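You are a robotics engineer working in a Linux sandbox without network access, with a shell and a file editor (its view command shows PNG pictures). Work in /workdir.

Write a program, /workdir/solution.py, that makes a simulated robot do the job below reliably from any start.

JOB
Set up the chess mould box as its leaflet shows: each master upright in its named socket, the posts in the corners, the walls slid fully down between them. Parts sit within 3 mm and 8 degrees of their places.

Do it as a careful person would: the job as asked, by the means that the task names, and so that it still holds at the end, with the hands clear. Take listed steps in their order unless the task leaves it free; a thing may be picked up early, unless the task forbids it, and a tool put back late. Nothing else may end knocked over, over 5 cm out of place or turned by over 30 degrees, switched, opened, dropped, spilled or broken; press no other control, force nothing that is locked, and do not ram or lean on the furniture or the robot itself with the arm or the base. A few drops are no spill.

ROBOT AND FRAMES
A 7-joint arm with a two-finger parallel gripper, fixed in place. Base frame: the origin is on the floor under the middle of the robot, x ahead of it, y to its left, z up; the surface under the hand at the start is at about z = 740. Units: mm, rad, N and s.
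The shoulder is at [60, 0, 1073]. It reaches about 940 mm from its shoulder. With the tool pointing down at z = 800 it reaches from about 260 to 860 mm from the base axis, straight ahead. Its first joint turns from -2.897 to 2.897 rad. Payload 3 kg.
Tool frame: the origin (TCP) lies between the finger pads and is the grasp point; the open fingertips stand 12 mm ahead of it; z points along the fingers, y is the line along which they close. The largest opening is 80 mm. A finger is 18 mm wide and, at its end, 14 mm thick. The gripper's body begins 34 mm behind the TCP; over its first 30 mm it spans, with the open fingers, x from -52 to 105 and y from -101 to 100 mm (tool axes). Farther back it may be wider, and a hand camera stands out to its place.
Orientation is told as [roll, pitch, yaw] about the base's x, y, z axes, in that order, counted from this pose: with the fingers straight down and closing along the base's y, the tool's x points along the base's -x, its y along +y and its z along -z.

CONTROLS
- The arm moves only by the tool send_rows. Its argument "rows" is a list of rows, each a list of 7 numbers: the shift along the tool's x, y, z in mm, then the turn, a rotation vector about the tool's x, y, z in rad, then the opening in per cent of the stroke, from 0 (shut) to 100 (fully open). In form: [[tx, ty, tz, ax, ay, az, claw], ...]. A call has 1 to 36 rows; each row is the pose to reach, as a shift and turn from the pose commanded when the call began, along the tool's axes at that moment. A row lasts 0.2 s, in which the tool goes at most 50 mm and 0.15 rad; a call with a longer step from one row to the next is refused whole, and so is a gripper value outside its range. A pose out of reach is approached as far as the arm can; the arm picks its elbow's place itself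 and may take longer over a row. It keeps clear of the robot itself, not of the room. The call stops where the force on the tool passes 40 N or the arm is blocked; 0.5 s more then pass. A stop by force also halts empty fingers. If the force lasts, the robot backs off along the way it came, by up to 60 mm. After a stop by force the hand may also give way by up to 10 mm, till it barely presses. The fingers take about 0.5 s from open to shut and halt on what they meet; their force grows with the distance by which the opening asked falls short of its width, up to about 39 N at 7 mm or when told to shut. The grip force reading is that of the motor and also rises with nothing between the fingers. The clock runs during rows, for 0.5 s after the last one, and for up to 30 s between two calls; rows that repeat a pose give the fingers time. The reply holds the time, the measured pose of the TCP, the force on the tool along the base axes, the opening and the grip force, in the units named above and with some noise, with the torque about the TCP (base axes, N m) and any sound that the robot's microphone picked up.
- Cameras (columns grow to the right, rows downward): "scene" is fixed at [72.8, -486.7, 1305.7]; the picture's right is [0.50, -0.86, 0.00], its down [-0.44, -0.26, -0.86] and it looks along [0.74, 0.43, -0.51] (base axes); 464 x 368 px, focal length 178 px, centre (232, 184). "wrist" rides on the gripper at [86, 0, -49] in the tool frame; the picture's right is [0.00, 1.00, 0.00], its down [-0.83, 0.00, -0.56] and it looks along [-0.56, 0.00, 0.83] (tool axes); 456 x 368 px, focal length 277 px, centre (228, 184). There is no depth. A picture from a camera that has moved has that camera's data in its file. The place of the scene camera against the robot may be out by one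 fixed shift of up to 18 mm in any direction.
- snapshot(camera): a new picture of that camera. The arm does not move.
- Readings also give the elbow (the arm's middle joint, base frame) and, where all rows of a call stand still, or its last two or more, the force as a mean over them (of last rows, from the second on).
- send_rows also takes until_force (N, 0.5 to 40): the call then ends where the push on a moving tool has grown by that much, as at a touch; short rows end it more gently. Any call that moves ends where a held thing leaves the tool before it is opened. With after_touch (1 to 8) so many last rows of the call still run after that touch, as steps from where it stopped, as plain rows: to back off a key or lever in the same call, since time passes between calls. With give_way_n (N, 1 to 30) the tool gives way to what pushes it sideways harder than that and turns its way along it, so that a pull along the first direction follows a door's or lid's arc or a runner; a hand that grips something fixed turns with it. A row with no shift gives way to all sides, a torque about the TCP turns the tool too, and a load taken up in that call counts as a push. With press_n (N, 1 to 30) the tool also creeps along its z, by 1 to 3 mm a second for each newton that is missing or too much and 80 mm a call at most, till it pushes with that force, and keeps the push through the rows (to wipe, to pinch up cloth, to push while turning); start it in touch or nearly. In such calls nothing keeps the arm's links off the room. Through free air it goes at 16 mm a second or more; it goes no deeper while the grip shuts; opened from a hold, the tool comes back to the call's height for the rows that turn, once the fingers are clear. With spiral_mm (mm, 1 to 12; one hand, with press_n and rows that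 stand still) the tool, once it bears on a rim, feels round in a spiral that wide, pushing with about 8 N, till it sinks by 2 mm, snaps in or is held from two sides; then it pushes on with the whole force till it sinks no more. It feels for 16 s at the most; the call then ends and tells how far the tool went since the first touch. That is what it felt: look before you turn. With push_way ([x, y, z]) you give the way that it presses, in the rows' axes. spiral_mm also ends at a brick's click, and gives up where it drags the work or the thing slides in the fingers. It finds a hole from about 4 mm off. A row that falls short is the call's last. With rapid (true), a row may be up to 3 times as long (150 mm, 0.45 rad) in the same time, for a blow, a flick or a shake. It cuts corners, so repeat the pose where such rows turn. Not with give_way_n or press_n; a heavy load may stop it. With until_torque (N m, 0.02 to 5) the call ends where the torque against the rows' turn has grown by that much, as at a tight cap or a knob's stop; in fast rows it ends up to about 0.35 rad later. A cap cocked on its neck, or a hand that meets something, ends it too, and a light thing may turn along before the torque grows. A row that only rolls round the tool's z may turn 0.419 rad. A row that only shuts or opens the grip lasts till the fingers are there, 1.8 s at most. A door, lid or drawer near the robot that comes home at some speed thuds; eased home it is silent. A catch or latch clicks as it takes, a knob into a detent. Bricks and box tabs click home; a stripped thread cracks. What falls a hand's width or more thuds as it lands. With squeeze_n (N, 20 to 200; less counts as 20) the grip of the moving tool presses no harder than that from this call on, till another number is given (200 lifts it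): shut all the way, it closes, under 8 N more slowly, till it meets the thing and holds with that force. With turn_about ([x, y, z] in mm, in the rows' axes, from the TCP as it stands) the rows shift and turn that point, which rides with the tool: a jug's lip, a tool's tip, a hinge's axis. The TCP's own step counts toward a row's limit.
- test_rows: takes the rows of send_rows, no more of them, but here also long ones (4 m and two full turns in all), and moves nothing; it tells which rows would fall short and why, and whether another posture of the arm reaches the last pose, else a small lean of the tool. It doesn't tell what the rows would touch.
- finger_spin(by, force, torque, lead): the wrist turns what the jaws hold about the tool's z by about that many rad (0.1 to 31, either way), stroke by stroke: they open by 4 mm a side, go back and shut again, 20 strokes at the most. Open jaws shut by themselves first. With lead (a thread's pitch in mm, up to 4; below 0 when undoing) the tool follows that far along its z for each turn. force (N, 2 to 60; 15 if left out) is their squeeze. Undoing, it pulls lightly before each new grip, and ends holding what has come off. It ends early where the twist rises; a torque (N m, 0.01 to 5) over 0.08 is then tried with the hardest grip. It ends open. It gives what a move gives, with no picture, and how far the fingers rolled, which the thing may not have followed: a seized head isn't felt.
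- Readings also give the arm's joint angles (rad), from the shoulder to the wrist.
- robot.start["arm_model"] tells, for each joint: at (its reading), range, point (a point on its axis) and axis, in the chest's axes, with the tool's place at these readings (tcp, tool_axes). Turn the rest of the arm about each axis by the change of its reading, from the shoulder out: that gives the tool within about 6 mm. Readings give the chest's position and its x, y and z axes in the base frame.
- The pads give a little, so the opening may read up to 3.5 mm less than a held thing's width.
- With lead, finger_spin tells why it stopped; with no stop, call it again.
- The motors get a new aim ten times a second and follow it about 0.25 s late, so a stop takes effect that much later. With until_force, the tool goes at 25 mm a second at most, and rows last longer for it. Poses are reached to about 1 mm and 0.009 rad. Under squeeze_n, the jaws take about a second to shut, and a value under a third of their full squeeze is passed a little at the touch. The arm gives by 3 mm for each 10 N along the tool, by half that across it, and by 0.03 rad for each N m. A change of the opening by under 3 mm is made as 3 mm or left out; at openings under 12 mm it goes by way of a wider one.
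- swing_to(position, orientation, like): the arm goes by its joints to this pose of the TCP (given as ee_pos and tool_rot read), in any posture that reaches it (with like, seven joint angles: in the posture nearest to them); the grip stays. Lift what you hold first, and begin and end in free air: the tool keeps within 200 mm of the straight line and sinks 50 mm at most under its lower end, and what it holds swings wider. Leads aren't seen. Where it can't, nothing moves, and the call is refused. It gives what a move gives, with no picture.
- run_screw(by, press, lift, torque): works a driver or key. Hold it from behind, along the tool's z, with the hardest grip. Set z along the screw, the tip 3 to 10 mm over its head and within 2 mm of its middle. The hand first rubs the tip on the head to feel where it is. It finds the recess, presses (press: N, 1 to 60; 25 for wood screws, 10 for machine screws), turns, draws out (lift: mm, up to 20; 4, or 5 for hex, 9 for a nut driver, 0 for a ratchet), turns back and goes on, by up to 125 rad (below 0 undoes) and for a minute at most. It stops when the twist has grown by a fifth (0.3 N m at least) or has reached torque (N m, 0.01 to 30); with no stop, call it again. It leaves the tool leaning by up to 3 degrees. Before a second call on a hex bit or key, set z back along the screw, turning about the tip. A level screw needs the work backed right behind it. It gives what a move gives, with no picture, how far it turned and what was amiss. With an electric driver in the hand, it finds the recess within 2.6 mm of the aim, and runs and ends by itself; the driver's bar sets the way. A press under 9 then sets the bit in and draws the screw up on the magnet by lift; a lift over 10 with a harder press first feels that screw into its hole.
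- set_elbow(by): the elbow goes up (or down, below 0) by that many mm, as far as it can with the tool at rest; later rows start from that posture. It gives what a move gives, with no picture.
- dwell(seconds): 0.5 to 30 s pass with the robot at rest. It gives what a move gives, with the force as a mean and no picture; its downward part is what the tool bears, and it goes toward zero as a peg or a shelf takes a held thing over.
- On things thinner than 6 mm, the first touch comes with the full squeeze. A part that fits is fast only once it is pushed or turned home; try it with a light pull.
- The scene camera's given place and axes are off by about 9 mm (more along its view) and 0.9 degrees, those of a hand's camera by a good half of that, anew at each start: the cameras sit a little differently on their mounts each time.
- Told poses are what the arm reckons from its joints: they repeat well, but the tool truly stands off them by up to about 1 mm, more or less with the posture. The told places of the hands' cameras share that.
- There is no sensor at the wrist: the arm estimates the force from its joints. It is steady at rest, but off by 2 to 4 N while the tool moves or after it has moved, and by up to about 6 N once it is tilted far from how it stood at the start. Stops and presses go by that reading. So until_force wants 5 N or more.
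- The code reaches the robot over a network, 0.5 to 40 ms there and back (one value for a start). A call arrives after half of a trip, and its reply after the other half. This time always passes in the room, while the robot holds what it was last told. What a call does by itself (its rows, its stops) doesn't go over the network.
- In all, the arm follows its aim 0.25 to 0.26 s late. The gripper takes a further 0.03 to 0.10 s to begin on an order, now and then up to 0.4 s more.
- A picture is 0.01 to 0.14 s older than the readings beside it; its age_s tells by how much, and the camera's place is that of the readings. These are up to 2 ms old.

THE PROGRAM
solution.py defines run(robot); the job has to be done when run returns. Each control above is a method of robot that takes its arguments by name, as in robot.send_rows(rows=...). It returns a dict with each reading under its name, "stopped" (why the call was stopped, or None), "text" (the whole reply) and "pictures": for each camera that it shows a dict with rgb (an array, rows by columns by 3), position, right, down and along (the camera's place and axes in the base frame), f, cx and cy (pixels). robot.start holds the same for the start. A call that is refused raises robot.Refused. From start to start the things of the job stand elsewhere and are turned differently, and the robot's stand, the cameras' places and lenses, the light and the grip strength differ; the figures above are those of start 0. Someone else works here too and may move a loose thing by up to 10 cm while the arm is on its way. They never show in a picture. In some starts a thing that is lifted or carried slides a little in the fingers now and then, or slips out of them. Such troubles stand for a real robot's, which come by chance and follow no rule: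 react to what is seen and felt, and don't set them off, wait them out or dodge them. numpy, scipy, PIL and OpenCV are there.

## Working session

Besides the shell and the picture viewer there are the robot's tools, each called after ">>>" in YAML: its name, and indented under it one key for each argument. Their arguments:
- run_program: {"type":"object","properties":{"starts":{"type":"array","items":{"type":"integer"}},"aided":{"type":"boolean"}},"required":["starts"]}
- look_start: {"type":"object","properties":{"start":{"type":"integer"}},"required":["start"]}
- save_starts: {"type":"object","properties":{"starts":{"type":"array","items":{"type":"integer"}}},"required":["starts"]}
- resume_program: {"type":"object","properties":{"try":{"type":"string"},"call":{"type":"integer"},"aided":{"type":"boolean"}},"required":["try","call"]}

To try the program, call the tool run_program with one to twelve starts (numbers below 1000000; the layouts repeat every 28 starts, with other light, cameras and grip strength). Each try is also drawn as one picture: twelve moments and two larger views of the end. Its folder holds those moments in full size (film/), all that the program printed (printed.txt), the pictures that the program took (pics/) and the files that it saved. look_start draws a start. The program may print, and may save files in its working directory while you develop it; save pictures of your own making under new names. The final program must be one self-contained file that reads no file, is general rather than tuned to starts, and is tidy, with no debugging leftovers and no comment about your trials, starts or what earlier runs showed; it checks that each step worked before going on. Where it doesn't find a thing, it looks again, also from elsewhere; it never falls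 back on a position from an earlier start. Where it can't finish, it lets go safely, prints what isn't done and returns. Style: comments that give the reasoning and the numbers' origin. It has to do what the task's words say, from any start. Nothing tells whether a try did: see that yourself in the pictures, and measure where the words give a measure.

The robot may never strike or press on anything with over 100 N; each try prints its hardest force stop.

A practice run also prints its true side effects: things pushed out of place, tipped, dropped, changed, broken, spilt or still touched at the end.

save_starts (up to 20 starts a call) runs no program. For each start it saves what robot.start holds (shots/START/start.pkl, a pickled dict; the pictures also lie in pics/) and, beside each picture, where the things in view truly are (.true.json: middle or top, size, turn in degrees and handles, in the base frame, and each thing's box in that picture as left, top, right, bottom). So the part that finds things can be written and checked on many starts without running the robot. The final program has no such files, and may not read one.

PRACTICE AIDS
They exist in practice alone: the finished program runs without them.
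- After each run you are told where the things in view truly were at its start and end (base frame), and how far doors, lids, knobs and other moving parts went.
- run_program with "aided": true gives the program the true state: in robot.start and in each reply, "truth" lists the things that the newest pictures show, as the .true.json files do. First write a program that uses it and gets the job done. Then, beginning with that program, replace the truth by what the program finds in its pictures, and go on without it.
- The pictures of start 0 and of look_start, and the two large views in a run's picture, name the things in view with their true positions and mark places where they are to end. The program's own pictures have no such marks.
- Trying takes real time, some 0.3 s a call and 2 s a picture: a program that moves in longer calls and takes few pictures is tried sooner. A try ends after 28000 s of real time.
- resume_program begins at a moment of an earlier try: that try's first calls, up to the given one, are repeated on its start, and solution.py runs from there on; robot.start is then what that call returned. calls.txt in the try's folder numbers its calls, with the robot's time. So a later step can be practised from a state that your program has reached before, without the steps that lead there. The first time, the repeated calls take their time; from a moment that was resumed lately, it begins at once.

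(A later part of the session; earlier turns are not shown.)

```bash
cd /workdir && cat src/25_search.py src/30_arm.py src/40_plan.py
```

```text
# Each material runs from its shaded to its lit colour: log red/green, log blue/green and log
# brightness, all against the base's grey, which takes out the camera's cast and gain. The
# first number is the spread in hue. The posts are metal and mirror the wood.
BACKGROUNDS = [(0.025, (0.23, -0.33, -0.3), (0.17, -0.31, 0.3), (0.13, -0.27, 0.75)),      # board
               (0.03, (-0.05, -0.16, -0.4), (-0.08, -0.13, 0.1), (-0.08, -0.12, 0.35)),    # table
               (0.03, (0.03, -0.04, -1.0), (0.02, -0.02, -0.4), (0.0, 0.0, 0.0)),          # base
               (0.04, (0.22, -0.24, -0.8), (0.3, -0.3, -0.4), (0.3, -0.38, 0.1))]          # racks and cleats
PLASTIC = (0.07, (0.44, -0.48, -0.4), (0.48, -0.58, 0.0), (0.35, -0.42, 0.3))
COLOURS = {'long': PLASTIC, 'short': PLASTIC,
           'post': (0.035, (0.09, -0.15, -0.6), (0.11, -0.19, 0.1), (0.09, -0.17, 0.45), (0.02, -0.03, 0.4)),
           'king': (0.035, (0.14, -0.21, -0.05), (0.05, -0.1, 0.55), (0.02, -0.06, 1.05)),
           'pawn': (0.03, (0.11, -0.16, -0.3), (0.03, -0.04, 0.15), (0.0, 0.01, 0.4), (0.0, 0.01, 0.65)),
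           'queen': (0.08, (0.5, -0.13, -0.65), (0.77, -0.14, 0.0), (0.6, -0.07, 0.35)),
           'bishop': (0.05, (-0.04, 0.09, -0.5), (-0.19, 0.29, 0.0), (-0.25, 0.34, 0.45)),
           'rook': (0.07, (-0.16, -0.31, -0.55), (-0.42, -0.36, 0.0), (-0.37, -0.32, 0.4)),
           'knight': (0.07, (0.25, -0.38, -0.45), (0.32, -0.58, -0.2), (0.24, -0.85, 0.2), (0.17, -0.87, 0.6))}


class Palette:
    """Tells, pixel by pixel, how much more a colour is like a part's than like any background's."""
    LOW, STEP, CELLS = np.array([-0.7, -1.2, -1.1]), np.array([0.02, 0.02, 0.1]), (85, 85, 24)

    def __init__(self, view, base):
        x, y = np.meshgrid(np.arange(-60.0, 60, 3), np.arange(-70.0, 70, 3))
        self.grey = np.median(sample(view.rgb, view.project(base(np.c_[x.ravel(), y.ravel(), 0 * x.ravel()]))), 0)
        cells = self.LOW + self.STEP * np.indices(self.CELLS).reshape(3, -1).T

        def likeness(spread, *colours):
            line = np.vstack([np.linspace(a, b, 6) for a, b in zip(colours, colours[1:])])
            return np.max([(1 + (((cells - c) / [spread, spread, 0.12]) ** 2).sum(1) / 6) ** -4.5 for c in line], 0)

        rest = np.max([likeness(*colour) for colour in BACKGROUNDS], 0) + 0.01
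        own = {kind: likeness(*colour) for kind, colour in COLOURS.items()}
        vivid = np.max([own[kind] for kind in ('long', 'queen', 'rook', 'knight')], 0)
        # The walls are translucent, and take on some of the colour behind them.
        self.tables = {kind: (like / (like + rest + vivid * (vivid > like) * (kind not in WALLS))).astype(np.float32)
                       for kind, like in own.items()}

    def sort(self, rgb):
        r, g, b = np.log((cv2.GaussianBlur(rgb, (0, 0), 0.8) + 10) / (self.grey + 10)).transpose(2, 0, 1)
        index = np.rint((np.dstack([r - g, b - g, (r + g + b) / 3]) - self.LOW) / self.STEP).astype(int)
        cell = np.ravel_multi_index(tuple(index.transpose(2, 0, 1)), self.CELLS, mode='clip')
        return {kind: table[cell] for kind, table in self.tables.items()}


# Directions spread evenly over the sphere, about 12 degrees apart.
_z, _a = np.linspace(-0.997, 0.997, 300), np.arange(300) * np.pi * (3 - 5 ** 0.5)
DIRECTIONS = np.c_[np.sqrt(1 - _z ** 2) * np.cos(_a), np.sqrt(1 - _z ** 2) * np.sin(_a), _z]


@functools.lru_cache(maxsize=None)
def silhouettes(kind):
    """For each direction, points just inside and just outside the silhouette, from the part's middle."""
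    found = []
    for direction in DIRECTIONS:
        right = unit(np.cross(UP, direction))
        lower = np.cross(-direction, right)
        view = View(dict(position=300 * direction, right=right, down=lower, along=-direction,
                         f=300, cx=0, cy=0, rgb=0))
        points, normals = outline(view, [piece - HEIGHT[kind] / 2 * UP for piece in SHAPES[kind]], 2.0)
        pick = np.linspace(0, len(points) - 1, 40).astype(int)
        points, normals = points[pick], normals[pick] @ [right, lower]
        found.append([points - 2 * normals, points + 2.5 * normals])
    return np.array(found, np.float32)


def coverage(kind, middles, rotations, views, images):
    """For many poses at once: how well the part's colour fills the silhouette and stops at it."""
    total = 0
    for view, image in zip(views, images):
        toward = np.einsum('nij,ni->nj', rotations, view.camera.p - middles)
        points = silhouettes(kind)[(toward @ DIRECTIONS.T).argmax(1)].reshape(len(middles), -1, 3)
        values = sample(image, view.project(points @ rotations.transpose(0, 2, 1) + middles[:, None]))
        total = total + values[:, :40].mean(1) - 0.7 * values[:, 40:].mean(1)
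    return total / len(views)


def colour_evidence(kind, views, others):
    """Per picture: above zero where it shows the part's colour, and zero where something known is."""
    return [np.where(view.nearest(others) < 1e4, 0, view.looks_like[kind] - 0.25).astype(np.float32) for view in views]


def anneal(kind, middles, rotations, twists, views, images):
    """Keeps the best poses and shakes them ever less. Gives a few distinct ones, the best first."""
    rng = np.random.default_rng(0)
    for size in (5, 4, 3, 2.5, 2, 1.5, 1, 0.7, 0):
        blurred = [cv2.GaussianBlur(image, (0, 0), 0.3 + 0.4 * size) for image in images]
        best = np.argsort(-coverage(kind, middles, rotations, views, blurred))[:200]
        noise = size * rng.normal(size=(1600, twists.shape[1])) @ twists.T
        noise[:200] = 0
        middles = np.tile(middles[best], (8, 1)) + noise[:, :3]
        rotations = Rotation.from_rotvec(noise[:, 3:]).as_matrix() @ np.tile(rotations[best], (8, 1, 1))
    poses = []
    for middle, R in zip(middles[:200], rotations):
        pose = Pose(middle - HEIGHT[kind] / 2 * R[:, 2], R)
        if len(poses) < 4 and all(np.linalg.norm(pose.p - other.p) > 8 for other in poses):
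            poses.append(pose)
    return poses


def search(kind, views, others, around, radius, upright):
    """Likely poses of a part within the radius, standing or in any attitude."""
    rng = np.random.default_rng(0)
    images = colour_evidence(kind, views, others)
    x, y = np.mgrid[-radius:radius:4, -radius:radius:4].reshape(2, -1) + np.reshape(around[:2], (2, 1))
    x, y = x[x < LEAFLET_X + 20], y[x < LEAFLET_X + 20]
    heights = [HEIGHT[kind] / 2] if upright else [3, 10, 18, 27, 38, 50]
    middles = np.vstack([np.c_[x, y, ground(x, y) + height] for height in heights])
    blurred = [cv2.GaussianBlur(image, (0, 0), 6 if kind in WALLS else 2) for image in images]
    evidence = sum(sample(image, view.project(middles)) for view, image in zip(views, blurred))
    middles = middles[np.argsort(-evidence)[:400 if kind in SOCKETS else 1200]]
    count = 24000 if kind in WALLS or not upright else 4000
    middles = middles[rng.integers(len(middles), size=count)]
    turns = rng.uniform(0, 360, (count, 3))
    # Most things that have fallen stand or lie; some lean.
    turns[:, 1] = 0 if upright else np.choose(rng.integers(4, size=count), [0, 90, 95, turns[:, 1] / 2.6])
    if kind in WALLS:
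        turns[:, 2] = 90 * (turns[:, 2] < 300)
    twists = ways([0.7, 0.7, 0], [0, 0, 2]) if upright else ways([0.7, 0.7, 0.4], [2, 2, 2])
    return anneal(kind, middles, Rotation.from_euler('ZYZ', turns, degrees=True).as_matrix(), twists, views, images)


def best_fit(kind, poses, views, twists, others, windows=(5, 3, 2)):
    return max((fit(kind, pose, views, twists, windows, others) for pose in poses), key=lambda result: result[1])


def foot_shift(kind, pose, view, window, others):
    """The hand's camera sees a held wall edge-on, so all that shows sharply is where its foot ends. Gives the
    shift along the wall that brings the model's foot to that edge; None if there is none within the window."""
    toward = np.sign((view.camera.p - pose.p) @ pose.R[:, 0]) * pose.R[:, 0]
    points = pose([(0, y, 0) for y in np.linspace(-1.4, 1.4, 5)]) + CORNERS[kind][:, 0].max() * toward
    uv = view.project(points)
    step = view.project(points + toward) - uv
    offset, merit = nearest_edges(view, uv, unit(step), window, kind)
    hidden = sample(view.nearest(others), uv) < view.depth(points) - 3
    if hidden.any() or np.median(merit) < 0.15 or np.ptp(offset) > 2:
        return None
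    return toward * np.median(offset) / np.linalg.norm(step[2])


def pose_in_hand(kind, expected, view, others):
    """Where a held part is, and its share. One picture can't tell a shift along the line of sight, so the
    plainest account is kept unless another is clearly better: it sits still, it slid down, or it swung."""
    nearest, tool = view.nearest(others), view.tool
    sliding = ways([0, 0.4, 1], [0.3, 1.0 * (kind in WALLS), 0.3], tool.R)

    def support(pose, window=2):                # a sum, for a slid post agrees everywhere but at its ends
        return (agreement(pose, [view], [match_edges(view, kind, pose, window, nearest)], window) - 0.5).sum()

    def refined(poses, window, twists):
        poses = sorted(poses, key=lambda pose: -support(pose, window))[:4]
        fits = [fit(kind, pose, [view], twists, (window + 2, 3, 2, 2), others, tool.p) for pose in poses]
        return max(fits, key=lambda result: support(result[0]))

    pose, share = refined([expected], 2, sliding)
    floor = ground(*(pose.p + box((-25, 25), (-25, 25), (0,))).T[:2]).min() or (SOCKET_Z if kind in SOCKETS else HOLE_Z)
    depths = np.arange(0.5, np.clip(pose.p[2] - floor + 2, 1, 40), 1.5)
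    slid = refined([pose.shifted(-depth * UP) for depth in depths], 2, sliding)
    if support(slid[0]) > support(pose) + 10:
        pose, share = slid
    if share < 0.6 or kind == 'post' and share < 0.7 or kind in WALLS and share < 0.8:
        # It swings easily between the pads; across them it only gives when it is pushed against something.
        swings = [(0, swing, 0) for swing in range(-45, 46, 3)] + list(itertools.product((-8, -4, 4, 8), (-6, 0, 6), (0,)))
        swung = refined([expected.shifted(-depth * UP).nudged([0, 0, 0, *tool.R @ np.radians(swing)], tool.p)
                         for depth in depths[::2] for swing in swings], 5, ways([2, 0.6, 3], [2, 3, 0.3], tool.R))
        if swung[1] > max(share + 0.15, 0.55):
            return swung
    return pose, share


def spin_of_cross(pose, views):
    """The king turned so that its cross runs along the pictures' edges. Each picture may be a pixel off."""
    shifts = np.mgrid[-1.5:1.6:0.5, -1.5:1.6:0.5].reshape(2, -1).T[:, None]

    def agreement(view, pose):
        points, normals = outline(view, [pose(piece) for piece in CROSS], 1.0)
        uv = view.project(points) + shifts
        across, along = (((sample(view.rgb, uv + 0.8 * way) - sample(view.rgb, uv - 0.8 * way)) ** 2).sum(2)
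                         for way in (normals, normals[:, ::-1] * [1, -1]))
        return ((across - along) / (across + along + 100)).mean(1).max()
    return max((spun(pose, spin) for spin in range(0, 180, 2)), key=lambda pose: sum(agreement(view, pose) for view in views))


# ------------------------------------------------------------------------------ moving

class Trouble(Exception):
    """A step did not go as planned; the program looks again and replans."""


class Dropped(Trouble):
    """The part has left the fingers."""


class Arm:
    """Sends the tool to poses given in the working frame."""
    SHOULDER = np.array([60.0, 0.0, 1073.0])

    def __init__(self, robot):
        self.robot, self.frame, self.correction = robot, Pose(), Pose()
        self.read(robot.start)
        self.aim, self.claw = self.measured, self.opening

    def read(self, reply):
        self.measured = Pose(reply['ee_pos'], Rotation.from_euler('xyz', reply['tool_rot']).as_matrix() @ down())
        self.opening = reply['opening']

    @property
    def tool(self):
        return self.frame * self.aim

    def bearing(self, tool):
        """The direction from the shoulder to the wrist, as a yaw in the working frame."""
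        return heading(tool([0, 0, -207]) - self.frame(self.SHOULDER))

    def yaw(self, tool):
        """The tool's yaw, counted so that the last joint's dead zone is never crossed."""
        return wrapped(heading(tool.R[:, 1]) - 90, self.bearing(tool) + 42)

    def spans(self, places, R):
        """Above zero where the arm can hold the tool like this without stretching out, straightening its wrist
        or reaching the last joint's stops. A wrist that passes through straight flips over and then sticks.
        From the arm's model: the wrist lies 207 mm behind the TCP and 88 mm to its side, the two links are 327
        and 393 mm long, the forearm's axis dips 12 degrees under the line from the elbow to the wrist, and the
        last joint turns the tool from -119 to 209 degrees."""
        flange = places - 207 * R[:, 2] - self.frame(self.SHOULDER)
        aside, bends = np.cross(np.cross(flange, UP), R[:, 2]), []
        for _ in range(2):                      # the wrist's side depends on the forearm, and that on the wrist
            wrist = flange + 88 * unit(aside)
            outward, length = unit(wrist * [1, 1, 0]), np.linalg.norm(wrist, axis=-1, keepdims=True)
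            dip = (np.arccos(np.clip((length ** 2 + 393 ** 2 - 327 ** 2) / (2 * 393 * length), -1, 1))
                   - np.arcsin(wrist[..., 2:] / length) + np.radians(12))
            x, y, _ = ((np.cos(dip) * outward - np.sin(dip) * UP) @ R).T
            aside = -np.array([x, y]).T @ R[:, :2].T
            bends.append(np.degrees(0.6 * abs(np.cross(UP, outward) @ R[:, 2])
                                    - (np.sin(dip) * outward + np.cos(dip) * UP) @ R[:, 2]))
        yaw = wrapped(heading(R[:, 1]) - 90 - heading(flange.T).T, 42)
        roll = wrapped(heading([-x, -y]).T, yaw)
        return np.min([700 - length[..., 0], length[..., 0] - 280, np.min(bends, 0) - 10,
                       157 - abs(yaw - 42), 157 - abs(roll - 42)], 0)

    def reaches(self, tool):
        return self.spans(tool.p, tool.R) > 0

    def swing(self, a, b):
        """How far the tool turns and leans from one pose to the other."""
        return abs(self.yaw(b) - self.yaw(a)) + angle(turn('z', -self.yaw(a)) @ a.R, turn('z', -self.yaw(b)) @ b.R)

    def between(self, a, b, share):
        yaws = self.yaw(a), self.yaw(b)
        first, last = turn('z', -yaws[0]) @ a.R, turn('z', -yaws[1]) @ b.R
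        lean = Rotation.from_rotvec(share * Rotation.from_matrix(last @ first.T).as_rotvec()).as_matrix() @ first
        return Pose(a.p + share * (b.p - a.p), turn('z', yaws[0] + share * (yaws[1] - yaws[0])) @ lean)

    def send(self, poses, **how):
        """One call. Tells whether it ended early at a touch; any other stop is a Trouble."""
        rows = []
        for pose in poses:
            step = self.tool.inv() * pose
            rows.append([*step.p.tolist(), *Rotation.from_matrix(step.R).as_rotvec().tolist(), min(self.claw / 0.8, 100)])
        reply = self.robot.send_rows(rows=rows, **how)
        self.read(reply)
        stop = reply['stopped'] or ''
        if 'lies on the row' in stop:                   # a touch leaves the aim where the tool got to
            row = int(re.search(r'row (\d+)', stop).group(1))
            a, b = ([self.tool] + poses)[row - 1:row + 1]
            share = (self.frame(self.measured.p) - a.p) @ (b.p - a.p) / max((b.p - a.p) @ (b.p - a.p), 1e-6)
            self.aim = self.frame.inv() * self.between(a, b, np.clip(share, 0, 1))
        else:
            self.aim = self.measured if stop or 'press_n' in how else self.frame.inv() * poses[-1]
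        # Rows count from the aim, which is never told. Its estimate is drawn toward the readings at
        # rest: slowly as a rule, since single readings are 0.5 mm off it, and at once after a stop.
        off = self.measured.p - self.aim.p
        short = np.linalg.norm(off) > 10 or angle(self.measured.R, self.aim.R) > 3
        if short:
            self.aim = self.measured
        elif not stop and poses[-1] is poses[-2]:
            twist = Rotation.from_matrix(self.measured.R @ self.aim.R.T).as_rotvec()
            self.aim = self.aim.nudged([*np.where(abs(off) > 1.2, off, 0.3 * off), *0.2 * twist], self.aim.p)
        if 'left the tool' in stop:
            raise Dropped('the part slipped out of the fingers')
        if 'press_n' in how or 'as much as was asked' in stop:
            return True
        if stop or short:
            raise Trouble(stop or 'the arm fell short')
        return False

    def move(self, goal, speed=200.0, guard=None):
        """A straight move that ends at rest. With a guard in N, tells whether it touched something."""
        start = self.tool
        count = int(max(np.linalg.norm(goal.p - start.p) / (0.2 * speed), self.swing(start, goal) / min(7, speed / 8))) + 1
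        poses = [self.between(start, goal, (k + 1) / count) for k in range(count)]
        how = {'until_force': guard} if guard else {}
        while len(poses) > 24:                          # keeps each call's turn under half a circle
            if self.send(poses[:20], **how):
                return True
            del poses[:20]
        return self.send(poses + [goal] * 2, **how)

    def ease(self, goal, speed=40.0):
        """A guarded move on which nothing should be met. It is repeated if the aim turns out to be off."""
        for _ in range(2):
            if self.move(goal, speed, guard=9):
                self.move(self.tool.shifted(-3 * unit(goal.p - self.tool.p)), 20)
                raise Trouble('something was in the way')
            if np.linalg.norm(goal.p - self.tool.p) < 1:
                return

    def grip(self, opening):
        self.claw = float(opening)
        self.send([self.tool] * 3)

    def look(self):
        return View(self.robot.snapshot(camera='wrist')['pictures']['wrist'], self.frame, self.correction, self.opening)


# ---------------------------------------------------------------------------- planning

def skin(x, y, z, step=6.0):
    """Points on the faces of a box."""
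    axes = [np.linspace(a, b, int(np.ceil((b - a) / step)) + 1) for a, b in (x, y, z)]
    grid = np.stack(np.meshgrid(*axes), -1).reshape(-1, 3)
    return grid[((grid == [x[0], y[0], z[0]]) | (grid == [x[1], y[1], z[1]])).any(1)]


# The hand in the tool's frame: its body, the box behind it, the camera and the wrist.
HAND = np.vstack([skin((-32, 32), (-101, 101), (-64, -34)), skin((-53, -32), (-20, 20), (-80, -38)),
                  skin((70, 112), (-15, 15), (-70, -41)), skin((-55, 55), (-55, 55), (-260, -95), 14)])
SKINS = {kind: points[::3] if kind in SOCKETS else skin(*zip(points.min(0), points.max(0)))
         for kind, points in CORNERS.items()}


def finger_points(opening):
    finger = np.vstack([skin((-9, 9), (0, 14), (-9, 12), 4), skin((-11, 11), (14, 27), (-22, -20))])
    finger[:, 1] += opening / 2
    return np.vstack([finger, finger * [1, -1, 1]])


def hand_points(opening):
    return np.vstack([HAND, finger_points(opening)])


def spread(cost, sources):
    """On a grid: each cell's least cost from the nearest source cell, and the cell before it on that way."""
    number, links = np.arange(cost.size).reshape(cost.shape), []
    for step in ((0, 1), (1, 0), (1, 1), (1, -1)):
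        both = np.isfinite(cost + np.roll(cost, np.negative(step), (0, 1)))
        both[-1] = both[:, 0] = both[:, -1] = False
        links.append((cost[both] * np.hypot(*step), number[both], number[both] + step[0] * cost.shape[1] + step[1]))
    length, a, b = map(np.concatenate, zip(*links))
    graph = sparse.csr_matrix((length, (a, b)), (cost.size,) * 2)
    return dijkstra(graph, False, number[sources], True, min_only=True)[:2]


def corners(free, before, cell):
    """The way back from a cell to the source, pulled straight; the source itself is left out."""
    path = [cell]
    while before[path[-1]] >= 0:
        path.append(before[path[-1]])
    path, kept = np.array(np.unravel_index(path, free.shape)).T, [0]
    room = ndimage.distance_transform_edt(free)

    def shortcut(a, b):
        line = np.rint(np.linspace(path[a], path[b], 150)).astype(int)
        return b == a + 1 or room[tuple(line.T)].min() >= min(2, room[tuple(path[a:b + 1].T)].min())

    while kept[-1] < len(path) - 1:
        kept.append(next(b for b in range(len(path) - 1, kept[-1], -1) if shortcut(kept[-1], b)))
    return [Relief.CORNER + 2 * Relief.CELL * path[k] for k in kept[:-1]]


class Relief:
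    """The height of everything that is known, widened by a safety margin."""
    CORNER, CELL, SIZE = np.array([-480.0, -640.0]), 2.0, (480, 640)

    def __init__(self, pieces, margin):
        x, y = self.grid(1)
        height = np.maximum(ground(x, y), TABLE_Z + (x - LEAFLET_X) * 2.4).astype(np.float32)
        fittings = [box((-88, 88), (-114, 114), (CLEAT_Z,))]
        fittings += [box((-32, 32), (rack - 13, rack + 13), (CLEAT_Z,)) for rack in RACKS_Y]
        for piece in fittings + pieces:
            layer = np.full(self.SIZE, TABLE_Z, np.float32)
            cv2.fillConvexPoly(layer, cv2.convexHull(self.cells(piece)[:, ::-1].copy()), float(piece[:, 2].max()))
            height = np.maximum(height, layer)
        size = 2 * int(round(margin / self.CELL)) + 1
        self.height = cv2.dilate(height, cv2.getStructuringElement(cv2.MORPH_ELLIPSE, (size, size)))

    def grid(self, step):
        return self.CORNER[:, None, None] + self.CELL * np.indices(self.SIZE)[:, ::step, ::step]

    def cells(self, points):
        return np.clip(np.rint((points[:, :2] - self.CORNER) / self.CELL), 0, np.array(self.SIZE) - 1).astype(np.int32)

    def clearance(self, points):
        return (points[:, 2] - self.height[tuple(self.cells(points).T)]).min()

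    def floor(self, points):
        """On a grid twice as coarse: how high the origin of these points must be for all to be clear."""
        lowest = {}
        for cell, z in zip(map(tuple, np.rint(points[:, :2] / self.CELL).astype(int)), points[:, 2]):
            if z < 130:                                 # nothing on the board is that tall
                lowest[cell] = min(z, lowest.get(cell, z))
        padded = np.pad(self.height, 160, mode='edge')
        floor = np.full((self.SIZE[0] // 2, self.SIZE[1] // 2), -1e3, np.float32)
        for (i, j), z in lowest.items():
            np.maximum(floor, padded[160 + i::2, 160 + j::2][:floor.shape[0], :floor.shape[1]] - np.float32(z), out=floor)
        return floor

    def route(self, arm, points, start, goal):
        """Tool poses that take the hand and its load from the start to over the goal. They go round tall things
        rather than over them and stay 6 mm above the rest, so that a part which slips has not far to fall.
        Any turn is made on the spot. None if there is no way."""
        count = int(arm.swing(start, goal) / 8) + 1
        turns = [arm.between(start, goal, k / count).R for k in range(count + 1)]
        floors = [self.floor(points @ R.T) + 6 for R in turns]
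        places = np.dstack([*self.grid(2), np.full(floors[0].shape, max(start.p[2], goal.p[2]))])
        for floor, R in zip(floors, turns):
            floor[arm.spans(places, R) < -5] = 1e3
        ends = [tuple(self.cells(tool.p[None])[0] // 2) for tool in (start, goal)]
        least = max(floors[0][ends[0]], floors[-1][ends[1]], goal.p[2])
        for level in least + np.array([0.1, 6, 12, 20, 30, 45, 60, 80, 100, 130] * int(least < 300)):
            frees = floors[0] <= level, floors[-1] <= level
            costs = [np.where(free, 1 + 3 / ndimage.distance_transform_edt(free).clip(1), np.inf)    # keeps off things
                     for free in frees]
            (out, back), (rest, onward) = map(spread, costs, ends)
            total = np.where(np.max(floors, 0).ravel() <= level, 1.01 * out + rest, np.inf)
            if np.isfinite(total.min()):
                first = [start.p[:2]] + corners(frees[0], back, total.argmin())[::-1]
                second = corners(frees[1], onward, total.argmin()) + [goal.p[:2]]
                turning = [Pose([*first[-1], 0], R) for R in turns[::5] + turns[-1:]]
                return (self.legs(first, start.R, floors[0], level)
                        + [pose.shifted(np.max(floors, 0).flat[total.argmin()] * UP) for pose in turning]
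                        + self.legs(second, goal.R, floors[-1], level))
        return None

    def legs(self, corners, R, floor, level):
        """The path in level stretches of up to 60 mm, each as low as it can be."""
        poses = []
        for a, b in zip(corners, corners[1:]):
            stops = np.linspace(a, b, int(np.linalg.norm(b - a) / 60) + 2)
            for leg in zip(stops, stops[1:]):
                height = min(level, floor[tuple(self.cells(np.linspace(*leg, 30)).T // 2)].max())
                poses += [Pose([*xy, height], R) for xy in leg]
        return poses
```

```bash
cd /workdir && cat src/50_kit.py
```

```text
# ---------------------------------------------------------------- keeping track of the kit

FOUND = 0.6             # true fits score 0.65 to 0.95, the best fits to a wrong place about 0.5
FREE = ways([3, 3, 2], [6, 6, 12])

# Every part's place on the base, in the leaflet's order. The far ones of a kind go in first.
STEPS = ([(kind, Pose([*xy, SOCKET_Z])) for kind, xy in SOCKETS.items()]
         + [('post', Pose([a * POST_X, b * POST_Y, HOLE_Z])) for a in (1, -1) for b in (-1, 1)]
         + [('long', Pose([a * POST_X, 0, 0], turn('z', 90))) for a in (1, -1)]
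         + [('short', Pose([0, b * POST_Y, 0])) for b in (-1, 1)])


def equivalents(kind, pose):
    """The poses in which the part looks the same."""
    step = {'knight': 360, 'king': 180, 'long': 180, 'short': 180, 'post': 90}.get(kind, 10)
    return [spun(pose, spin) for spin in range(0, 360, step)]


def stood_up(pose, axis=None):
    """The pose turned about its foot by the least that makes it, or the given direction, upright."""
    return Pose(pose.p, Rotation.align_vectors([UP], [pose.R[:, 2] if axis is None else axis])[0].as_matrix() @ pose.R)


def upside_down(kind, pose):
    return pose * Pose(HEIGHT[kind] * UP, turn('x', 180))


def levelled(kind, pose):
    """The pose set squarely on the ground, on its foot or, for a post or a wall, on the nearest of its faces."""
    axes = pose.R.T[2:] if kind in SOCKETS else np.vstack([pose.R.T, -pose.R.T])
    middle = pose([0, 0, HEIGHT[kind] / 2])
    R = stood_up(pose, axes[axes[:, 2].argmax()]).R
    pose = Pose(middle - HEIGHT[kind] / 2 * R[:, 2], R)
    return pose.shifted((ground(*middle[:2]) - pose(CORNERS[kind])[:, 2].min()) * UP)


def in_slots(kind, pose):
    return kind in WALLS and any(kind == name and np.linalg.norm(pose.p - goal.p) < 4 and pose.tilt < 5
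                                 for name, goal in STEPS)


def resting_ways(kind, pose):
    """How a part can differ from this pose and still rest on the ground. A wall also rocks in its rack,
    but hardly moves in its slots, and the turn of a standing king is left to Kit.read_cross."""
    if in_slots(kind, pose):
        return ways([0.2, 0.2, 0.2], 0)
    along = unit(pose.R[:, 0] * [1, 1, 0]) if pose.tilt < 45 else np.array([1.0, 0, 0])
    twists = ways([3, 3, 0], [3 * (kind in WALLS and pose.tilt < 45), 0, 8], np.c_[along, np.cross(UP, along), UP])
    return twists[:, :2] if kind == 'king' and pose.tilt < 5 else twists


class Part:
    def __init__(self, kind):
        self.kind, self.pose, self.last_seen = kind, None, None
        self.failed = []                        # the hand's orientations in grips that came to nothing

    def at(self, pose):
        if self.kind in WALLS + ('post',) and pose.tilt > 100:      # these look the same upside down
            pose = upside_down(self.kind, pose)
        self.pose, self.last_seen = pose, pose.p


class Kit:
    """What is known of the board and its parts, and the looking that keeps it up to date."""

    def __init__(self, robot, arm):
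        self.robot, self.arm, self.palette, self.base = robot, arm, None, Pose()
        self.parts = [Part(kind) for kind, _ in STEPS]

    def pieces(self, but=None):
        return [part.pose(piece) for part in self.parts if part.pose and part is not but for piece in SOLIDS[part.kind]]

    def look(self):
        view = self.arm.look()
        if self.palette:
            view.looks_like = self.palette.sort(view.rgb)
        return view

    def headroom(self, tool):
        """How far the hand is above the height at which it can travel: 24 mm over the posts or anything taller."""
        tops = [part.pose(CORNERS[part.kind])[:, 2].max() for part in self.parts if part.pose]
        return tool(hand_points(80))[:, 2].min() - max(tops + [POST_TOP_Z]) - 24

    def above(self, tool):
        return tool.shifted(max(-self.headroom(tool), 0) * UP)

    def rise(self, speed=80):
        """Takes the empty hand straight up to where it can travel."""
        if self.headroom(self.arm.tool) < -1:
            self.arm.move(self.above(self.arm.tool), speed)

    def travel(self, tool):
        """Moves the empty hand; if its wrist would straighten on the way, then by way of an upright pose."""
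        arm = self.arm
        self.rise()
        way = [arm.between(arm.tool, tool, share) for share in np.linspace(0.1, 0.9, 9)]
        if min(arm.spans(pose.p, pose.R) for pose in way) < -5:
            via = Pose([-40, 0, 220], down())
            for end in (arm.tool, tool):
                arm.move(Pose(via.p, down(arm.bearing(via) + arm.yaw(end) - arm.bearing(end))))
        arm.move(tool)

    def hover(self, tool, opening):
        """Brings the empty hand over this pose, setting its opening on the way."""
        self.rise()
        self.arm.claw = opening
        self.travel(self.above(tool))

    def stations(self, point, angles, distance):
        """Tool poses from which the camera is trained on the point, one for each (yaw, roll) that allows it."""
        relief, found = Relief([], 10), []
        for yaw, roll in angles:
            for stretch, lean in ((1, 0), (1, 12), (1.2, 12), (1.2, 22), (1.5, 25)):
                R = turn('z', yaw) @ turn('x', roll) @ down(0, lean)
                tool = Pose(point - R @ MOUNT([0, 0, distance * stretch]), R)
                if self.arm.reaches(tool) and relief.clearance(tool(hand_points(80))) > 0 and self.headroom(tool) > -2:
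                    found.append(tool)
                    break
        return found

    def views_of(self, point, angles=((0, 0), (70, 0), (-70, 0)), distance=320):
        views = []
        for tool in self.stations(np.array(point, float), angles, distance):
            self.travel(tool)
            views.append(self.look())
        return views

    def find_board(self):
        """Finds the board roughly with the scene camera, then exactly with the hand's, which this calibrates."""
        arm = self.arm
        arm.frame, arm.correction, self.base = Pose(), Pose(), Pose()
        for bearing in (None, 0, 50, -50):
            # The base's top is 25 mm over the table, and the task puts that at about 740 mm.
            guess = Pose([550, 0, 740 - TABLE_Z])
            if bearing is None:
                view = View(self.robot.snapshot(camera='scene')['pictures']['scene'])
            else:                                       # the hand's own camera, from high up
                arm.move(Pose(turn('z', bearing) @ [400, 0, 1200], down(bearing)))
                view = arm.look()
            score, board = match_plan(view, guess, range(-90, 91, 5), 700, 7, (160, 410))
            if score > 0.4:
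                arm.frame = board.inv()
                if self.calibrate():
                    return
                arm.frame = Pose()
        raise Trouble('the mould base was not found')

    def calibrate(self):
        arm = self.arm
        for view in self.views_of([0, 0, 0], [(0, 0)], 420):
            _, board = match_plan(view, Pose(), range(-8, 9, 2), 70, 4, (160, 250))
            arm.frame = board.inv() * arm.frame
        # Turning the hand shows the camera's sideways offset, rolling it the offset along the tool, and
        # plain shifts to the board's two ends show its twist.
        close = self.views_of([0, 0, 0], [(80, 0), (0, 25), (0, -25), (-80, 0)], 260)
        far = self.views_of([0, -200, 0], [(0, 0)], 330) + self.views_of([0, 200, 0], [(0, 0)], 330)
        result = calibrate(close, close + far, Pose())
        if result:
            base, arm.correction = result
            self.palette = self.palette or Palette(close[0], base)
            arm.frame = base.inv() * arm.frame
        return bool(result)

    def check_base(self, view):
        """Refits the base, which has some play in its cleats. Tells whether the picture shows it clearly there."""
        base, share = fit('base', self.base, [view], ways([1, 1, 0], [0, 0, 0.2]), (5, 3, 2), self.pieces(), np.zeros(3))
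        if share > 0.4:
            for part in filter(None, [self.placed(*step) for step in STEPS]):
                part.at(base * self.base.inv() * part.pose)
            self.base = base
        return share > 0.4

    def sees(self, part, views):
        """How many of the views show most of the part, were it where it is thought to be."""
        points, others = part.pose(SKINS[part.kind]), self.pieces(part)
        return sum(np.mean(sample(view.nearest(others), view.project(points)) > view.depth(points).clip(1)) > 0.6
                   for view in views)

    def refit(self, part, views, least=FOUND, windows=(6, 4, 2, 2)):
        """Fits a part near its known pose. Tells whether it is there. One picture gives no depth,
        except for a fallen wall that is so near that it fills the picture."""
        askew = part.pose.tilt > 5 and abs(part.pose.R[2]).max() < 0.99999
        twists = FREE if askew and len(views) > 1 else resting_ways(part.kind, part.pose)
        if part.kind in WALLS and abs(unit(views[0].camera.p - part.pose.p) @ part.pose.R[:, 1]) > 0.3:
            if views[0].depth(part.pose([0, 0, HEIGHT[part.kind] / 2])) < 130:
                twists, windows = FREE, (24, 12, 6, 3, 2)
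        if in_slots(part.kind, part.pose):              # its ends are hidden, and other walls show through it
            least, windows = 0.45, (2, 2)
        pose, share = fit(part.kind, part.pose, views, twists, windows, self.pieces(part))
        if share > least:
            part.at(pose)
        return share > least

    def read_cross(self, king):
        """The king's turn shows only in its small cross, which takes close pictures."""
        views = self.views_of(king.pose([0, 0, 55]), ((0, 0), (60, 0), (-60, 0)), 165)
        if views and self.refit(king, views):
            king.at(spin_of_cross(king.pose, views))

    def settle(self, part, pose, views):
        """Fits a likely pose closely: resting squarely if it about does, and freely otherwise."""
        kind, others = part.kind, self.pieces(part)
        # The turn about its own axis changes these parts' outlines little, so several are tried.
        spins = {'knight': range(0, 360, 30), 'post': range(0, 90, 15)}.get(kind, [0])
        pose, share = best_fit(kind, [spun(pose, spin) for spin in spins], views, FREE, others)
        rest = levelled(kind, pose)
        if angle(rest.R, pose.R) < 9:
            for name, goal in STEPS:
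                if name == kind and pose.tilt < 9 and np.linalg.norm((goal.p - rest.p)[:2]) < 2.5:
                    rest = Pose([*rest.p[:2], goal.p[2]], rest.R)
            poses = [spun(rest, spin) for spin in (spins if pose.tilt < 9 else [0])]
            resting = best_fit(kind, poses, views, resting_ways(kind, rest), others)
            if resting[1] > share - 0.06:
                return resting
        return pose, share

    def seek(self, part, views, around, radius):
        """Searches the pictures for a part whose place is not known."""
        best = None, FOUND
        for upright in (True, False):
            for pose in search(part.kind, views, self.pieces(part), around, radius, upright):
                pose, share = fit(part.kind, pose, views, FREE, (5, 3), self.pieces(part))
                if share > 0.7 * best[1] and pose.p[0] < LEAFLET_X + 10:      # not one printed on the leaflet
                    best = max(best, self.settle(part, pose, views), key=lambda result: result[1])
            if best[1] > 0.72:
                break
        pose = best[0]
        if pose and part.kind == 'post' and pose.tilt > 80 and part.last_seen is not None:
            # A post's ends look alike, but it topples away from where its foot came down.
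            pose = min(pose, upside_down('post', pose), key=lambda pose: np.linalg.norm(pose.p - part.last_seen))
        if pose:
            part.at(pose)

    def survey(self, around, kinds=SHAPES):
        """Looks at a place from three sides, checks the parts known there and searches it for missing ones."""
        views = self.views_of([*around[:2], 10])
        for part in self.parts:
            if part.pose and self.sees(part, views) > 1:
                before, placed = part.pose, part not in self.loose()
                if not self.refit(part, views, 0.45 if placed else FOUND):
                    part.pose = None
                elif placed and np.linalg.norm(part.pose.p - before.p) < 4 and angle(part.pose.R, before.R) < 12:
                    part.pose = before          # it was checked from nearer when it was put there
        for kind in ('queen', 'bishop', 'rook', 'knight', 'king', 'pawn', 'post', 'short', 'long'):
            for part in self.parts:
                if part.kind == kind and kind in kinds and not part.pose:
                    self.seek(part, views, around, 170)
                    if not part.pose:
                        break
                    if kind == 'king' and part.pose.tilt < 5:
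                        self.read_cross(part)
        return views

    def take_stock(self):
        """The first look at all parts: the walls in the racks, the others wherever they stand."""
        views = self.views_of([0, np.mean(RACKS_Y), 15], [(-70, 0), (0, 0)], 330)
        for y in RACKS_Y:
            fits = [(*fit(kind, Pose([0, y, BOARD_Z]), views, ways([4, 1, 0], [3, 0, 1]), (9, 6, 3, 2)), kind) for kind in WALLS]
            pose, share, kind = max(fits, key=lambda result: result[1])
            for part in [part for part in self.parts if part.kind == kind and not part.pose][:share > FOUND]:
                part.at(pose)
        views = self.survey([0, 235], list(SOCKETS) + ['post'])
        for part in self.parts:                         # with all known, those that overlap come apart
            if part.pose and part.kind in ('post', 'knight'):
                part.at(self.settle(part, part.pose, views)[0])
        self.find_missing()

    def find_missing(self):
        """Looks for lost parts where they were last seen, then all over the board and round it."""
        places = [part.last_seen for part in self.parts if not part.pose and part.last_seen is not None]
        places += [(x, y) for x in (20, -170) for y in (0, 230, -230, 420, -420)]
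        for place in places:
            if not all(part.pose for part in self.parts):
                self.survey(place)

    def recover(self, around):
        """After a mishap: is the board where it was, and where is everything now?"""
        views = self.views_of([0, 0, 0], [(0, 0)])
        if not self.check_base(views[0]) or np.linalg.norm(self.base.p) > 3:
            self.find_board()
        self.survey(around)
        self.find_missing()

    def placed(self, kind, goal):
        """The part that is in this place, if any."""
        for part in self.parts:
            if part.kind == kind and part.pose and np.linalg.norm(part.pose.p - self.base(goal.p)) < 2.8:
                if min(angle(part.pose.R, same.R) for same in equivalents(kind, self.base * goal)) < 6:
                    return part
        return None

    def loose(self):
        in_place = [self.placed(*step) for step in STEPS]
        return [part for part in self.parts if part.pose and part not in in_place]
```

```bash
cd /workdir && sed -n 1,300p src/60_job.py
```

```text
# ---------------------------------------------------------------------------- handling

# How high over its foot each part is taken, and its width there. The masters are taken where the
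# pads bridge collar and head, the knight by the flats of its head.
GRIP_HEIGHT = {'queen': 47, 'king': 48, 'bishop': 36, 'knight': 40, 'pawn': 35, 'rook': 39, 'post': 64}
WIDTH = {'queen': 19, 'king': 20, 'bishop': 16.5, 'knight': 10, 'pawn': 14.5, 'rook': 20.5, 'post': 20,
         'long': 5, 'short': 5}
# For walls: lean, offset toward the camera, and height. A lean gives the reach for the far racks.
WALL_GRIPS = ((0, 0, 56), (10, 0, 62), (15, 5, 66), (20, 10, 68), (22, 20, 68), (26, 20, 68))
# A wall that stands on its end is taken by a corner; the last grip only serves to move it.
CORNER_GRIPS = ((26, 20, 68), (42, 20, 68), (90, 20, 68))
HANDY_X = 60        # a part that falls farther back than this may be out of the leaning hand's reach
PATIENCE = 12       # rounds without progress before giving up; a fallen wall takes up to four to stand up


class Grip(typing.NamedTuple):
    tool: Pose
    width: float            # of the part, between the pads
    useful: bool            # whether the part can be put upright, or into its place, from this grip
    room: float = 0.0       # how much wider the fingers are opened
    then: Pose = None       # where the open fingers go before they shut, which pushes a leaning wall upright


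def stands(kind, pose):
    """Whether a part is upright enough to be taken straight to its place."""
    return pose.tilt < (8 if kind in WALLS else 45)


def on_faces(kind, pose, tool):
    return kind in WALLS and abs(pose.R[:, 1] @ tool.R[:, 1]) > 0.8


def fingertip(lean):
    """How far the fingers' lowest corner is under the TCP."""
    return 12 * np.cos(np.radians(lean)) + 9 * np.sin(np.radians(lean))


def righted(kind, pose):
    """A wall turned about its lowest edge until its faces are vertical."""
    swing = Rotation.align_vectors([unit(pose.R[:, 1] * [1, 1, 0])], [pose.R[:, 1]])[0]
    return pose.nudged([0, 0, 0, *swing.as_rotvec()], min(pose(CORNERS[kind]), key=lambda corner: corner[2]))


def wall_grips(kind, pose):
    half = CORNERS[kind][:, 0].max()
    if abs(pose.R[2, 1]) > 0.8:
        # A wall that lies flat is 2 mm narrower than the open jaws, which take it by its long edges.
        face = Pose(pose([0, 0, HEIGHT[kind] / 2]), pose.R @ turn('x', 90 * np.sign(-pose.R[2, 1])))
        for offset, lean in itertools.product((0, 25, -20, 45), (15, 0)):
            for side in equivalents(kind, face):
                if offset < half - 12:
                    yield Grip(side * Pose([-offset, 0, fingertip(lean) - 1.7], down(0, lean)), HEIGHT[kind], True)
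        return
    upright, slope = righted(kind, pose), abs(np.tan(np.arcsin(pose.R[2, 1])))
    standing = upright.tilt < 45
    for lean, offset, height in WALL_GRIPS if standing else CORNER_GRIPS:
        for way_up in [stood_up(pose) if pose.tilt < 8 else upright] + [upside_down(kind, upright)] * (not standing):
            for side in equivalents(kind, way_up):
                # 47 mm from the wall's end, the camera sees that end's whole height.
                tool = side * Pose([47 - offset - half, 0, height], down(0, lean))
                if tool.tilt > 100 and slope < 0.14:
                    yield Grip(tool, WIDTH[kind], lean < 90)
                elif tool.tilt > 100:           # some 25 mm of the slanting wall come between the fingers
                    yield Grip(Pose((pose * upright.inv())(tool.p), tool.R), WIDTH[kind], lean < 90, 50 * slope, tool)


def grips(kind, pose):
    """The ways in which the part can be taken, the best first."""
    if kind in WALLS:
        yield from wall_grips(kind, pose)
    elif pose.tilt < 45:
        anyhow = np.arange(0, 360, 15) - heading(pose.R[:, 0])
        spins = {'post': range(0, 360, 90), 'knight': (90, 270)}.get(kind, anyhow)
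        # A knight whose flats are out of reach is taken by its corners and moved to a free place first.
        for spins, width in [(spins, WIDTH[kind])] + [(anyhow, 22)] * (kind == 'knight'):
            for lean in (0, 12, 22):
                tools = [spun(pose, spin) * Pose(GRIP_HEIGHT[kind] * UP, down(0, lean)) for spin in spins]
                for tool in sorted(tools, key=lambda tool: angle(tool.R, down())):
                    yield Grip(tool, width, width == WIDTH[kind])
    else:
        # A piece that lies is taken across, from its head's side: then the hand clears the ground when the
        # piece is swung upright. 24 degrees is as far as the camera lets the hand lean that way. Where there
        # is no room for that, other grips move it to a free place; it lines up with pads that come askew.
        for skew, height, back, lean in itertools.product((0, 20, -20, 35, -35), (GRIP_HEIGHT[kind] + 3, HEIGHT[kind] / 2),
                                                          (180, 0), (24, 0, -24)):
            point = pose([0, 0, height])
            point[2] = max(point[2], ground(*point[:2]) + fingertip(abs(lean)) + 1)
            useful = not skew and height > GRIP_HEIGHT[kind] and back and lean >= (0 if kind == 'post' else 24)
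            yield Grip(Pose(point, down(heading(pose.R[:, 2]) + back + skew, lean)), 20 + abs(skew) / 2, useful)


def resting_attitudes(kind, pose, tool, taken):
    """Attitudes in which a held part could be put down, the nearest to upright first."""
    yield stood_up(pose).R
    if kind in WALLS:
        yield stood_up(pose, pose.R[:, 0] * np.sign(pose.R[:, 0] @ (tool.R[:, 0] - tool.R[:, 2]))).R
        return
    if kind in SOCKETS:     # the feet are so wide that a master rights itself from over 30 degrees
        for lean in (10, 20):
            yield stood_up(pose, pose.R[:, 2] - np.tan(np.radians(lean)) * tool.R[:, 2]).R
    yield taken


def squared(kind, hold):
    """The part's pose in the tool's frame once the flat pads have centred it and lined it up."""
    across = np.array([0.0, 1.0, 0.0])
    if kind in SOCKETS and kind != 'knight':
        normal = unit(across - (across @ hold.R[:, 2]) * hold.R[:, 2])
    else:
        normal = max(np.hstack([hold.R, -hold.R]).T, key=lambda axis: axis @ across)
    hold = Pose(R=Rotation.align_vectors([across], [normal])[0].as_matrix()) * hold
    return hold.shifted(-hold([0, 0, HEIGHT[kind] / 2])[1] * across)


class Job:
    def __init__(self, robot):
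        self.arm = Arm(robot)
        self.kit = Kit(robot, self.arm)
        self.part = self.hold = None            # the part in the fingers, and its pose in the tool's frame
        self.taken = None                       # the tool's orientation when it took the part
        self.sure = True                        # whether the hold is good enough to seat the part

    def allows(self, relief, tool, opening, slack=0):
        return min(self.arm.spans(tool.p, tool.R), relief.clearance(tool(hand_points(opening)))) > -slack

    def destination(self, kind, goal, hold, relief, slack=0):
        """The way of putting the part in its place that suits the hand best; None if there is none."""
        options = [(target, target * hold.inv()) for target in equivalents(kind, goal)]
        options = [(angle(tool.R, down(-90 * (kind == 'long'))), target) for target, tool in options
                   if tool.tilt > 150 and self.allows(relief, tool, WIDTH[kind] + 8, slack)]
        return min(options, key=lambda option: option[0])[1] if options else None

    def choose_grip(self, kind, pose, options, goal, relief):
        """The first grip for which there is room, a useful one if possible; or None."""
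        second = None
        for room in (22, 10):
            for grip in options:
                grip = grip._replace(room=min(grip.room + room, 80 - grip.width))
                if all(self.allows(relief, tool, grip.width + grip.room) for tool in (grip.tool, grip.then) if tool):
                    second = second or grip._replace(useful=False)
                    if grip.useful and (not stands(kind, pose) or self.destination(kind, goal, grip.tool.inv() * pose, relief)):
                        return grip
        return second

    def grip_for(self, part, goal):
        """A grip for a loose part. After more than one failure it is approached from another side."""
        options = sorted(grips(part.kind, part.pose), key=lambda grip: sum(angle(grip.tool.R, R) < 40 for R in part.failed[1:]))
        return self.choose_grip(part.kind, part.pose, options, goal, Relief(self.kit.pieces(part), 2))

    def next_grip(self, kind, pose, tool, goal, relief):
        """A useful grip for a part that this tool pose has put down. A free-standing wall topples at 4 degrees,
        so fingers that are on its faces stay round it, and at the same end."""
        options = [grip for grip in grips(kind, pose) if not on_faces(kind, pose, tool) or grip.tool.R[:, 1] @ tool.R[:, 1] > 0]
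        grip = self.choose_grip(kind, pose, options, goal, relief)
        return grip if grip and grip.useful else None

    def pick(self, part, goal):
        arm, kit = self.arm, self.kit
        for attempt in range(3):                # look from above, until that changes nothing
            grip = self.grip_for(part, goal)
            if not grip:
                raise Trouble(f'there is no way to grip the {part.kind}')
            above = kit.above(grip.tool)
            if attempt and np.linalg.norm(above.p - arm.tool.p) < 4 and angle(above.R, arm.tool.R) < 8:
                break
            kit.hover(grip.tool, grip.width + grip.room)
            if not kit.refit(part, [kit.look()]):
                part.pose, part.failed = None, part.failed + [grip.tool.R]
                raise Trouble(f'the {part.kind} is not where it was')
        part.failed.append(grip.tool.R)         # until it has worked
        arm.claw = grip.width + grip.room
        arm.move(above)
        self.take(part, grip)
        part.failed.pop()

    def straddle(self, part, tool):
        """Gets the fingers round a flat wall, for which their 1 mm to spare is too little: one finger goes down
        well outside it and pushes it over a little, and then the other one follows."""
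        arm, before = self.arm, part.pose
        arm.ease(tool.shifted(15 * UP))
        if not self.kit.refit(part, [self.kit.look()]):
            raise Trouble('the wall is not under the fingers')
        tool = part.pose * before.inv() * tool
        across = tool.R[:, 1]
        rolled = tool.nudged([0, 0, 1.2, *np.radians(5.5) * tool.R[:, 0]], tool([0, 40, 12]))
        for pose in (rolled.shifted(4 * across + 10 * UP), rolled.shifted(4 * across), rolled.shifted(-2.5 * across)):
            arm.ease(pose)
        part.at(part.pose.shifted(-2 * across))
        return tool.shifted(-2.5 * across)

    def take(self, part, grip):
        """Brings the open fingers round the part, looks once more and shuts them."""
        arm, kit, kind = self.arm, self.kit, part.kind
        arm.ease(self.straddle(part, grip.tool) if grip.width > 70 else grip.tool)
        before, view = part.pose, kit.look()
        if not kit.refit(part, [view], 0.45) or np.linalg.norm(part.pose.p - before.p) > 4:
            part.pose = None
            raise Trouble(f'the {kind} is not between the fingers')
        tool, pose, self.sure = view.tool, part.pose, grip.useful and stands(kind, part.pose)
        if grip.then:
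            arm.ease(grip.then)
            tool, pose = arm.tool, righted(kind, pose)
        if kind in WALLS and pose.R[:, 2] @ tool.R[:, 2] > 0.1:
            pose = upside_down(kind, pose)
        self.part, self.hold, self.taken = part, tool.inv() * pose, tool.R
        arm.grip(0)
        if abs(arm.opening - grip.width) < 3 or pose.tilt > 45 and kind not in WALLS and arm.opening > 2:
            self.hold = squared(kind, self.hold)
        elif self.sure or kind in WALLS or arm.opening < 2:
            self.let_go()
            raise Trouble(f'the grip on the {kind} is {arm.opening} mm wide')
        if kind in WALLS and self.sure:         # it still stands on the board, so only its place lengthwise is open
            view = kit.look()
            shift = foot_shift(kind, view.tool * self.hold, view, 12, kit.pieces(part))
            if shift is not None:
                self.hold = self.hold.shifted(shift @ view.tool.R)
        elif grip.width > 70:
            self.check_hold()

    def strokes(self, part, relief):
        """Shifts by which a fallen part can slide nearer to open ground without climbing anything, the best first."""
        body = part.pose(SKINS[part.kind])
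        flat = (body - part.pose.p) * [1, 1, 0]
        x, y = relief.grid(2)
        open_ground = Relief(self.kit.pieces(part), 70 if part.kind in WALLS else 100).floor(flat) < BOARD_Z + 1
        open_ground &= (x < HANDY_X) & (abs(y) < BOARD_Y[1] - 50)
        cost = np.where(relief.floor(flat) < BOARD_Z + 1, 1.0, 20.0)
        distance = 2 * relief.CELL * spread(cost, open_ground)[0].reshape(cost.shape)

        def left(shift):
            return distance[tuple(relief.cells((part.pose.p + shift)[None])[0] // 2)]

        body = body[[relief.clearance(point[None]) > -3 for point in body]]     # with the rest it bears on things
        shifts = []
        for direction in (turn('z', yaw)[:, 0] for yaw in range(0, 360, 15)):
            shifts += itertools.takewhile(lambda shift: relief.clearance(body + shift) > -4,
                                          np.outer(np.arange(10, 170, 10), direction))
        shifts = [shift for shift in shifts if left(shift) < left(0) - 15 or not left(shift) and shift[0] < -40]
        return sorted(shifts, key=lambda shift: left(shift) + 0.2 * np.linalg.norm(shift))

    def touches(self, part, relief):
        """Poses in which the shut fingers rest on a fallen part, those near its middle first."""
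        kind, pose = part.kind, part.pose
        own = Relief([pose(piece) for piece in SOLIDS[kind]], 2)
        half = CORNERS[kind][:, 0].max() * (kind in WALLS)
        for x, z, lean, yaw in itertools.product((0, 0.75, -0.75), (0.5, 0.15, 0.85), (0, 20, -25), range(0, 360, 15)):
            tool = Pose(pose([x * half, 0, z * HEIGHT[kind]]), down(yaw, lean))
            tool = tool.shifted(-own.clearance(tool(finger_points(0))) * UP)
            if own.clearance(tool(HAND)) > 3 and self.allows(relief, tool, 0):
                yield tool

    def plan_drag(self, part, relief):
        """A shift and the fingers' pose for it, with room for the hand even if the part gives way; or None."""
        touches = [(tool, relief.clearance(tool(finger_points(0)))) for tool in self.touches(part, relief)
                   if all(angle(tool.R, R) > 20 for R in part.failed[1:])]
        for shift, (tool, sink) in itertools.product(self.strokes(part, relief), touches):
            way = (tool.shifted(share * shift) for share in np.linspace(1, 0, 17))
            if all(self.allows(relief, pose, 0) and relief.clearance(pose(HAND)) > sink for pose in way):
                return shift, tool
        return None

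    def drag(self, part):
        """Where there is no room to grip a fallen part, the fingertips are put on it and draw it into the open."""
        arm, kit, relief = self.arm, self.kit, Relief(self.kit.pieces(part), 2)
        lies = abs(part.pose.R[2, 1]) > 0.8 if part.kind in WALLS else part.pose.tilt > 60
        plan = lies and self.plan_drag(part, relief)
        part.failed.append(plan[1].R if plan else np.eye(3))
        if not plan:
            raise Trouble(f'there is no way to grip the {part.kind}')
        (shift, tool), middle = plan, part.pose([0, 0, HEIGHT[part.kind] / 2])
        kit.hover(tool, 0)
        arm.ease(tool.shifted(5 * UP))
        steps = int(np.linalg.norm(shift) / 30) + 1
        for _ in range(steps):                  # the part may sink on the way, so it is felt for again and again
            room = min(relief.clearance(arm.tool.shifted(share * shift / steps)(hand_points(0))) for share in (0, 0.5, 1))
            if not arm.move(arm.tool.shifted(-np.clip(room, 0, 30) * UP), 15, guard=7):
                break
            # A millimetre deeper, the arm's give makes a push of about 4 N.
            if arm.move(arm.tool.shifted(-1.2 * UP), guard=9) or arm.move(arm.tool.shifted(shift / steps), 15, guard=9):
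                break
        part.at(part.pose.shifted((arm.tool.p - tool.p) * [1, 1, 0]))
        part.pose = None
        kit.recover(part.last_seen)
        if part.pose and np.linalg.norm(part.pose([0, 0, HEIGHT[part.kind] / 2]) - middle) > 15:
            part.failed.clear()

    def check_hold(self):
        """Looks at the held part. Gives the picture if it sits as before; otherwise notes its new pose."""
        part, view = self.part, self.kit.look()
        if self.arm.opening < 2:
            raise Dropped('the fingers are empty')
        expected, others = view.tool * self.hold, self.kit.pieces(part)
        part.at(expected)
        if self.arm.opening > 70:               # a wall held by its edges shows its whole face
            if not self.kit.refit(part, [view]):
                raise Dropped('the wall is not where it should be in the fingers')
            pose = min(part.pose, upside_down(part.kind, part.pose), key=lambda pose: angle(pose.R, expected.R))
            self.hold = view.tool.inv() * pose
```

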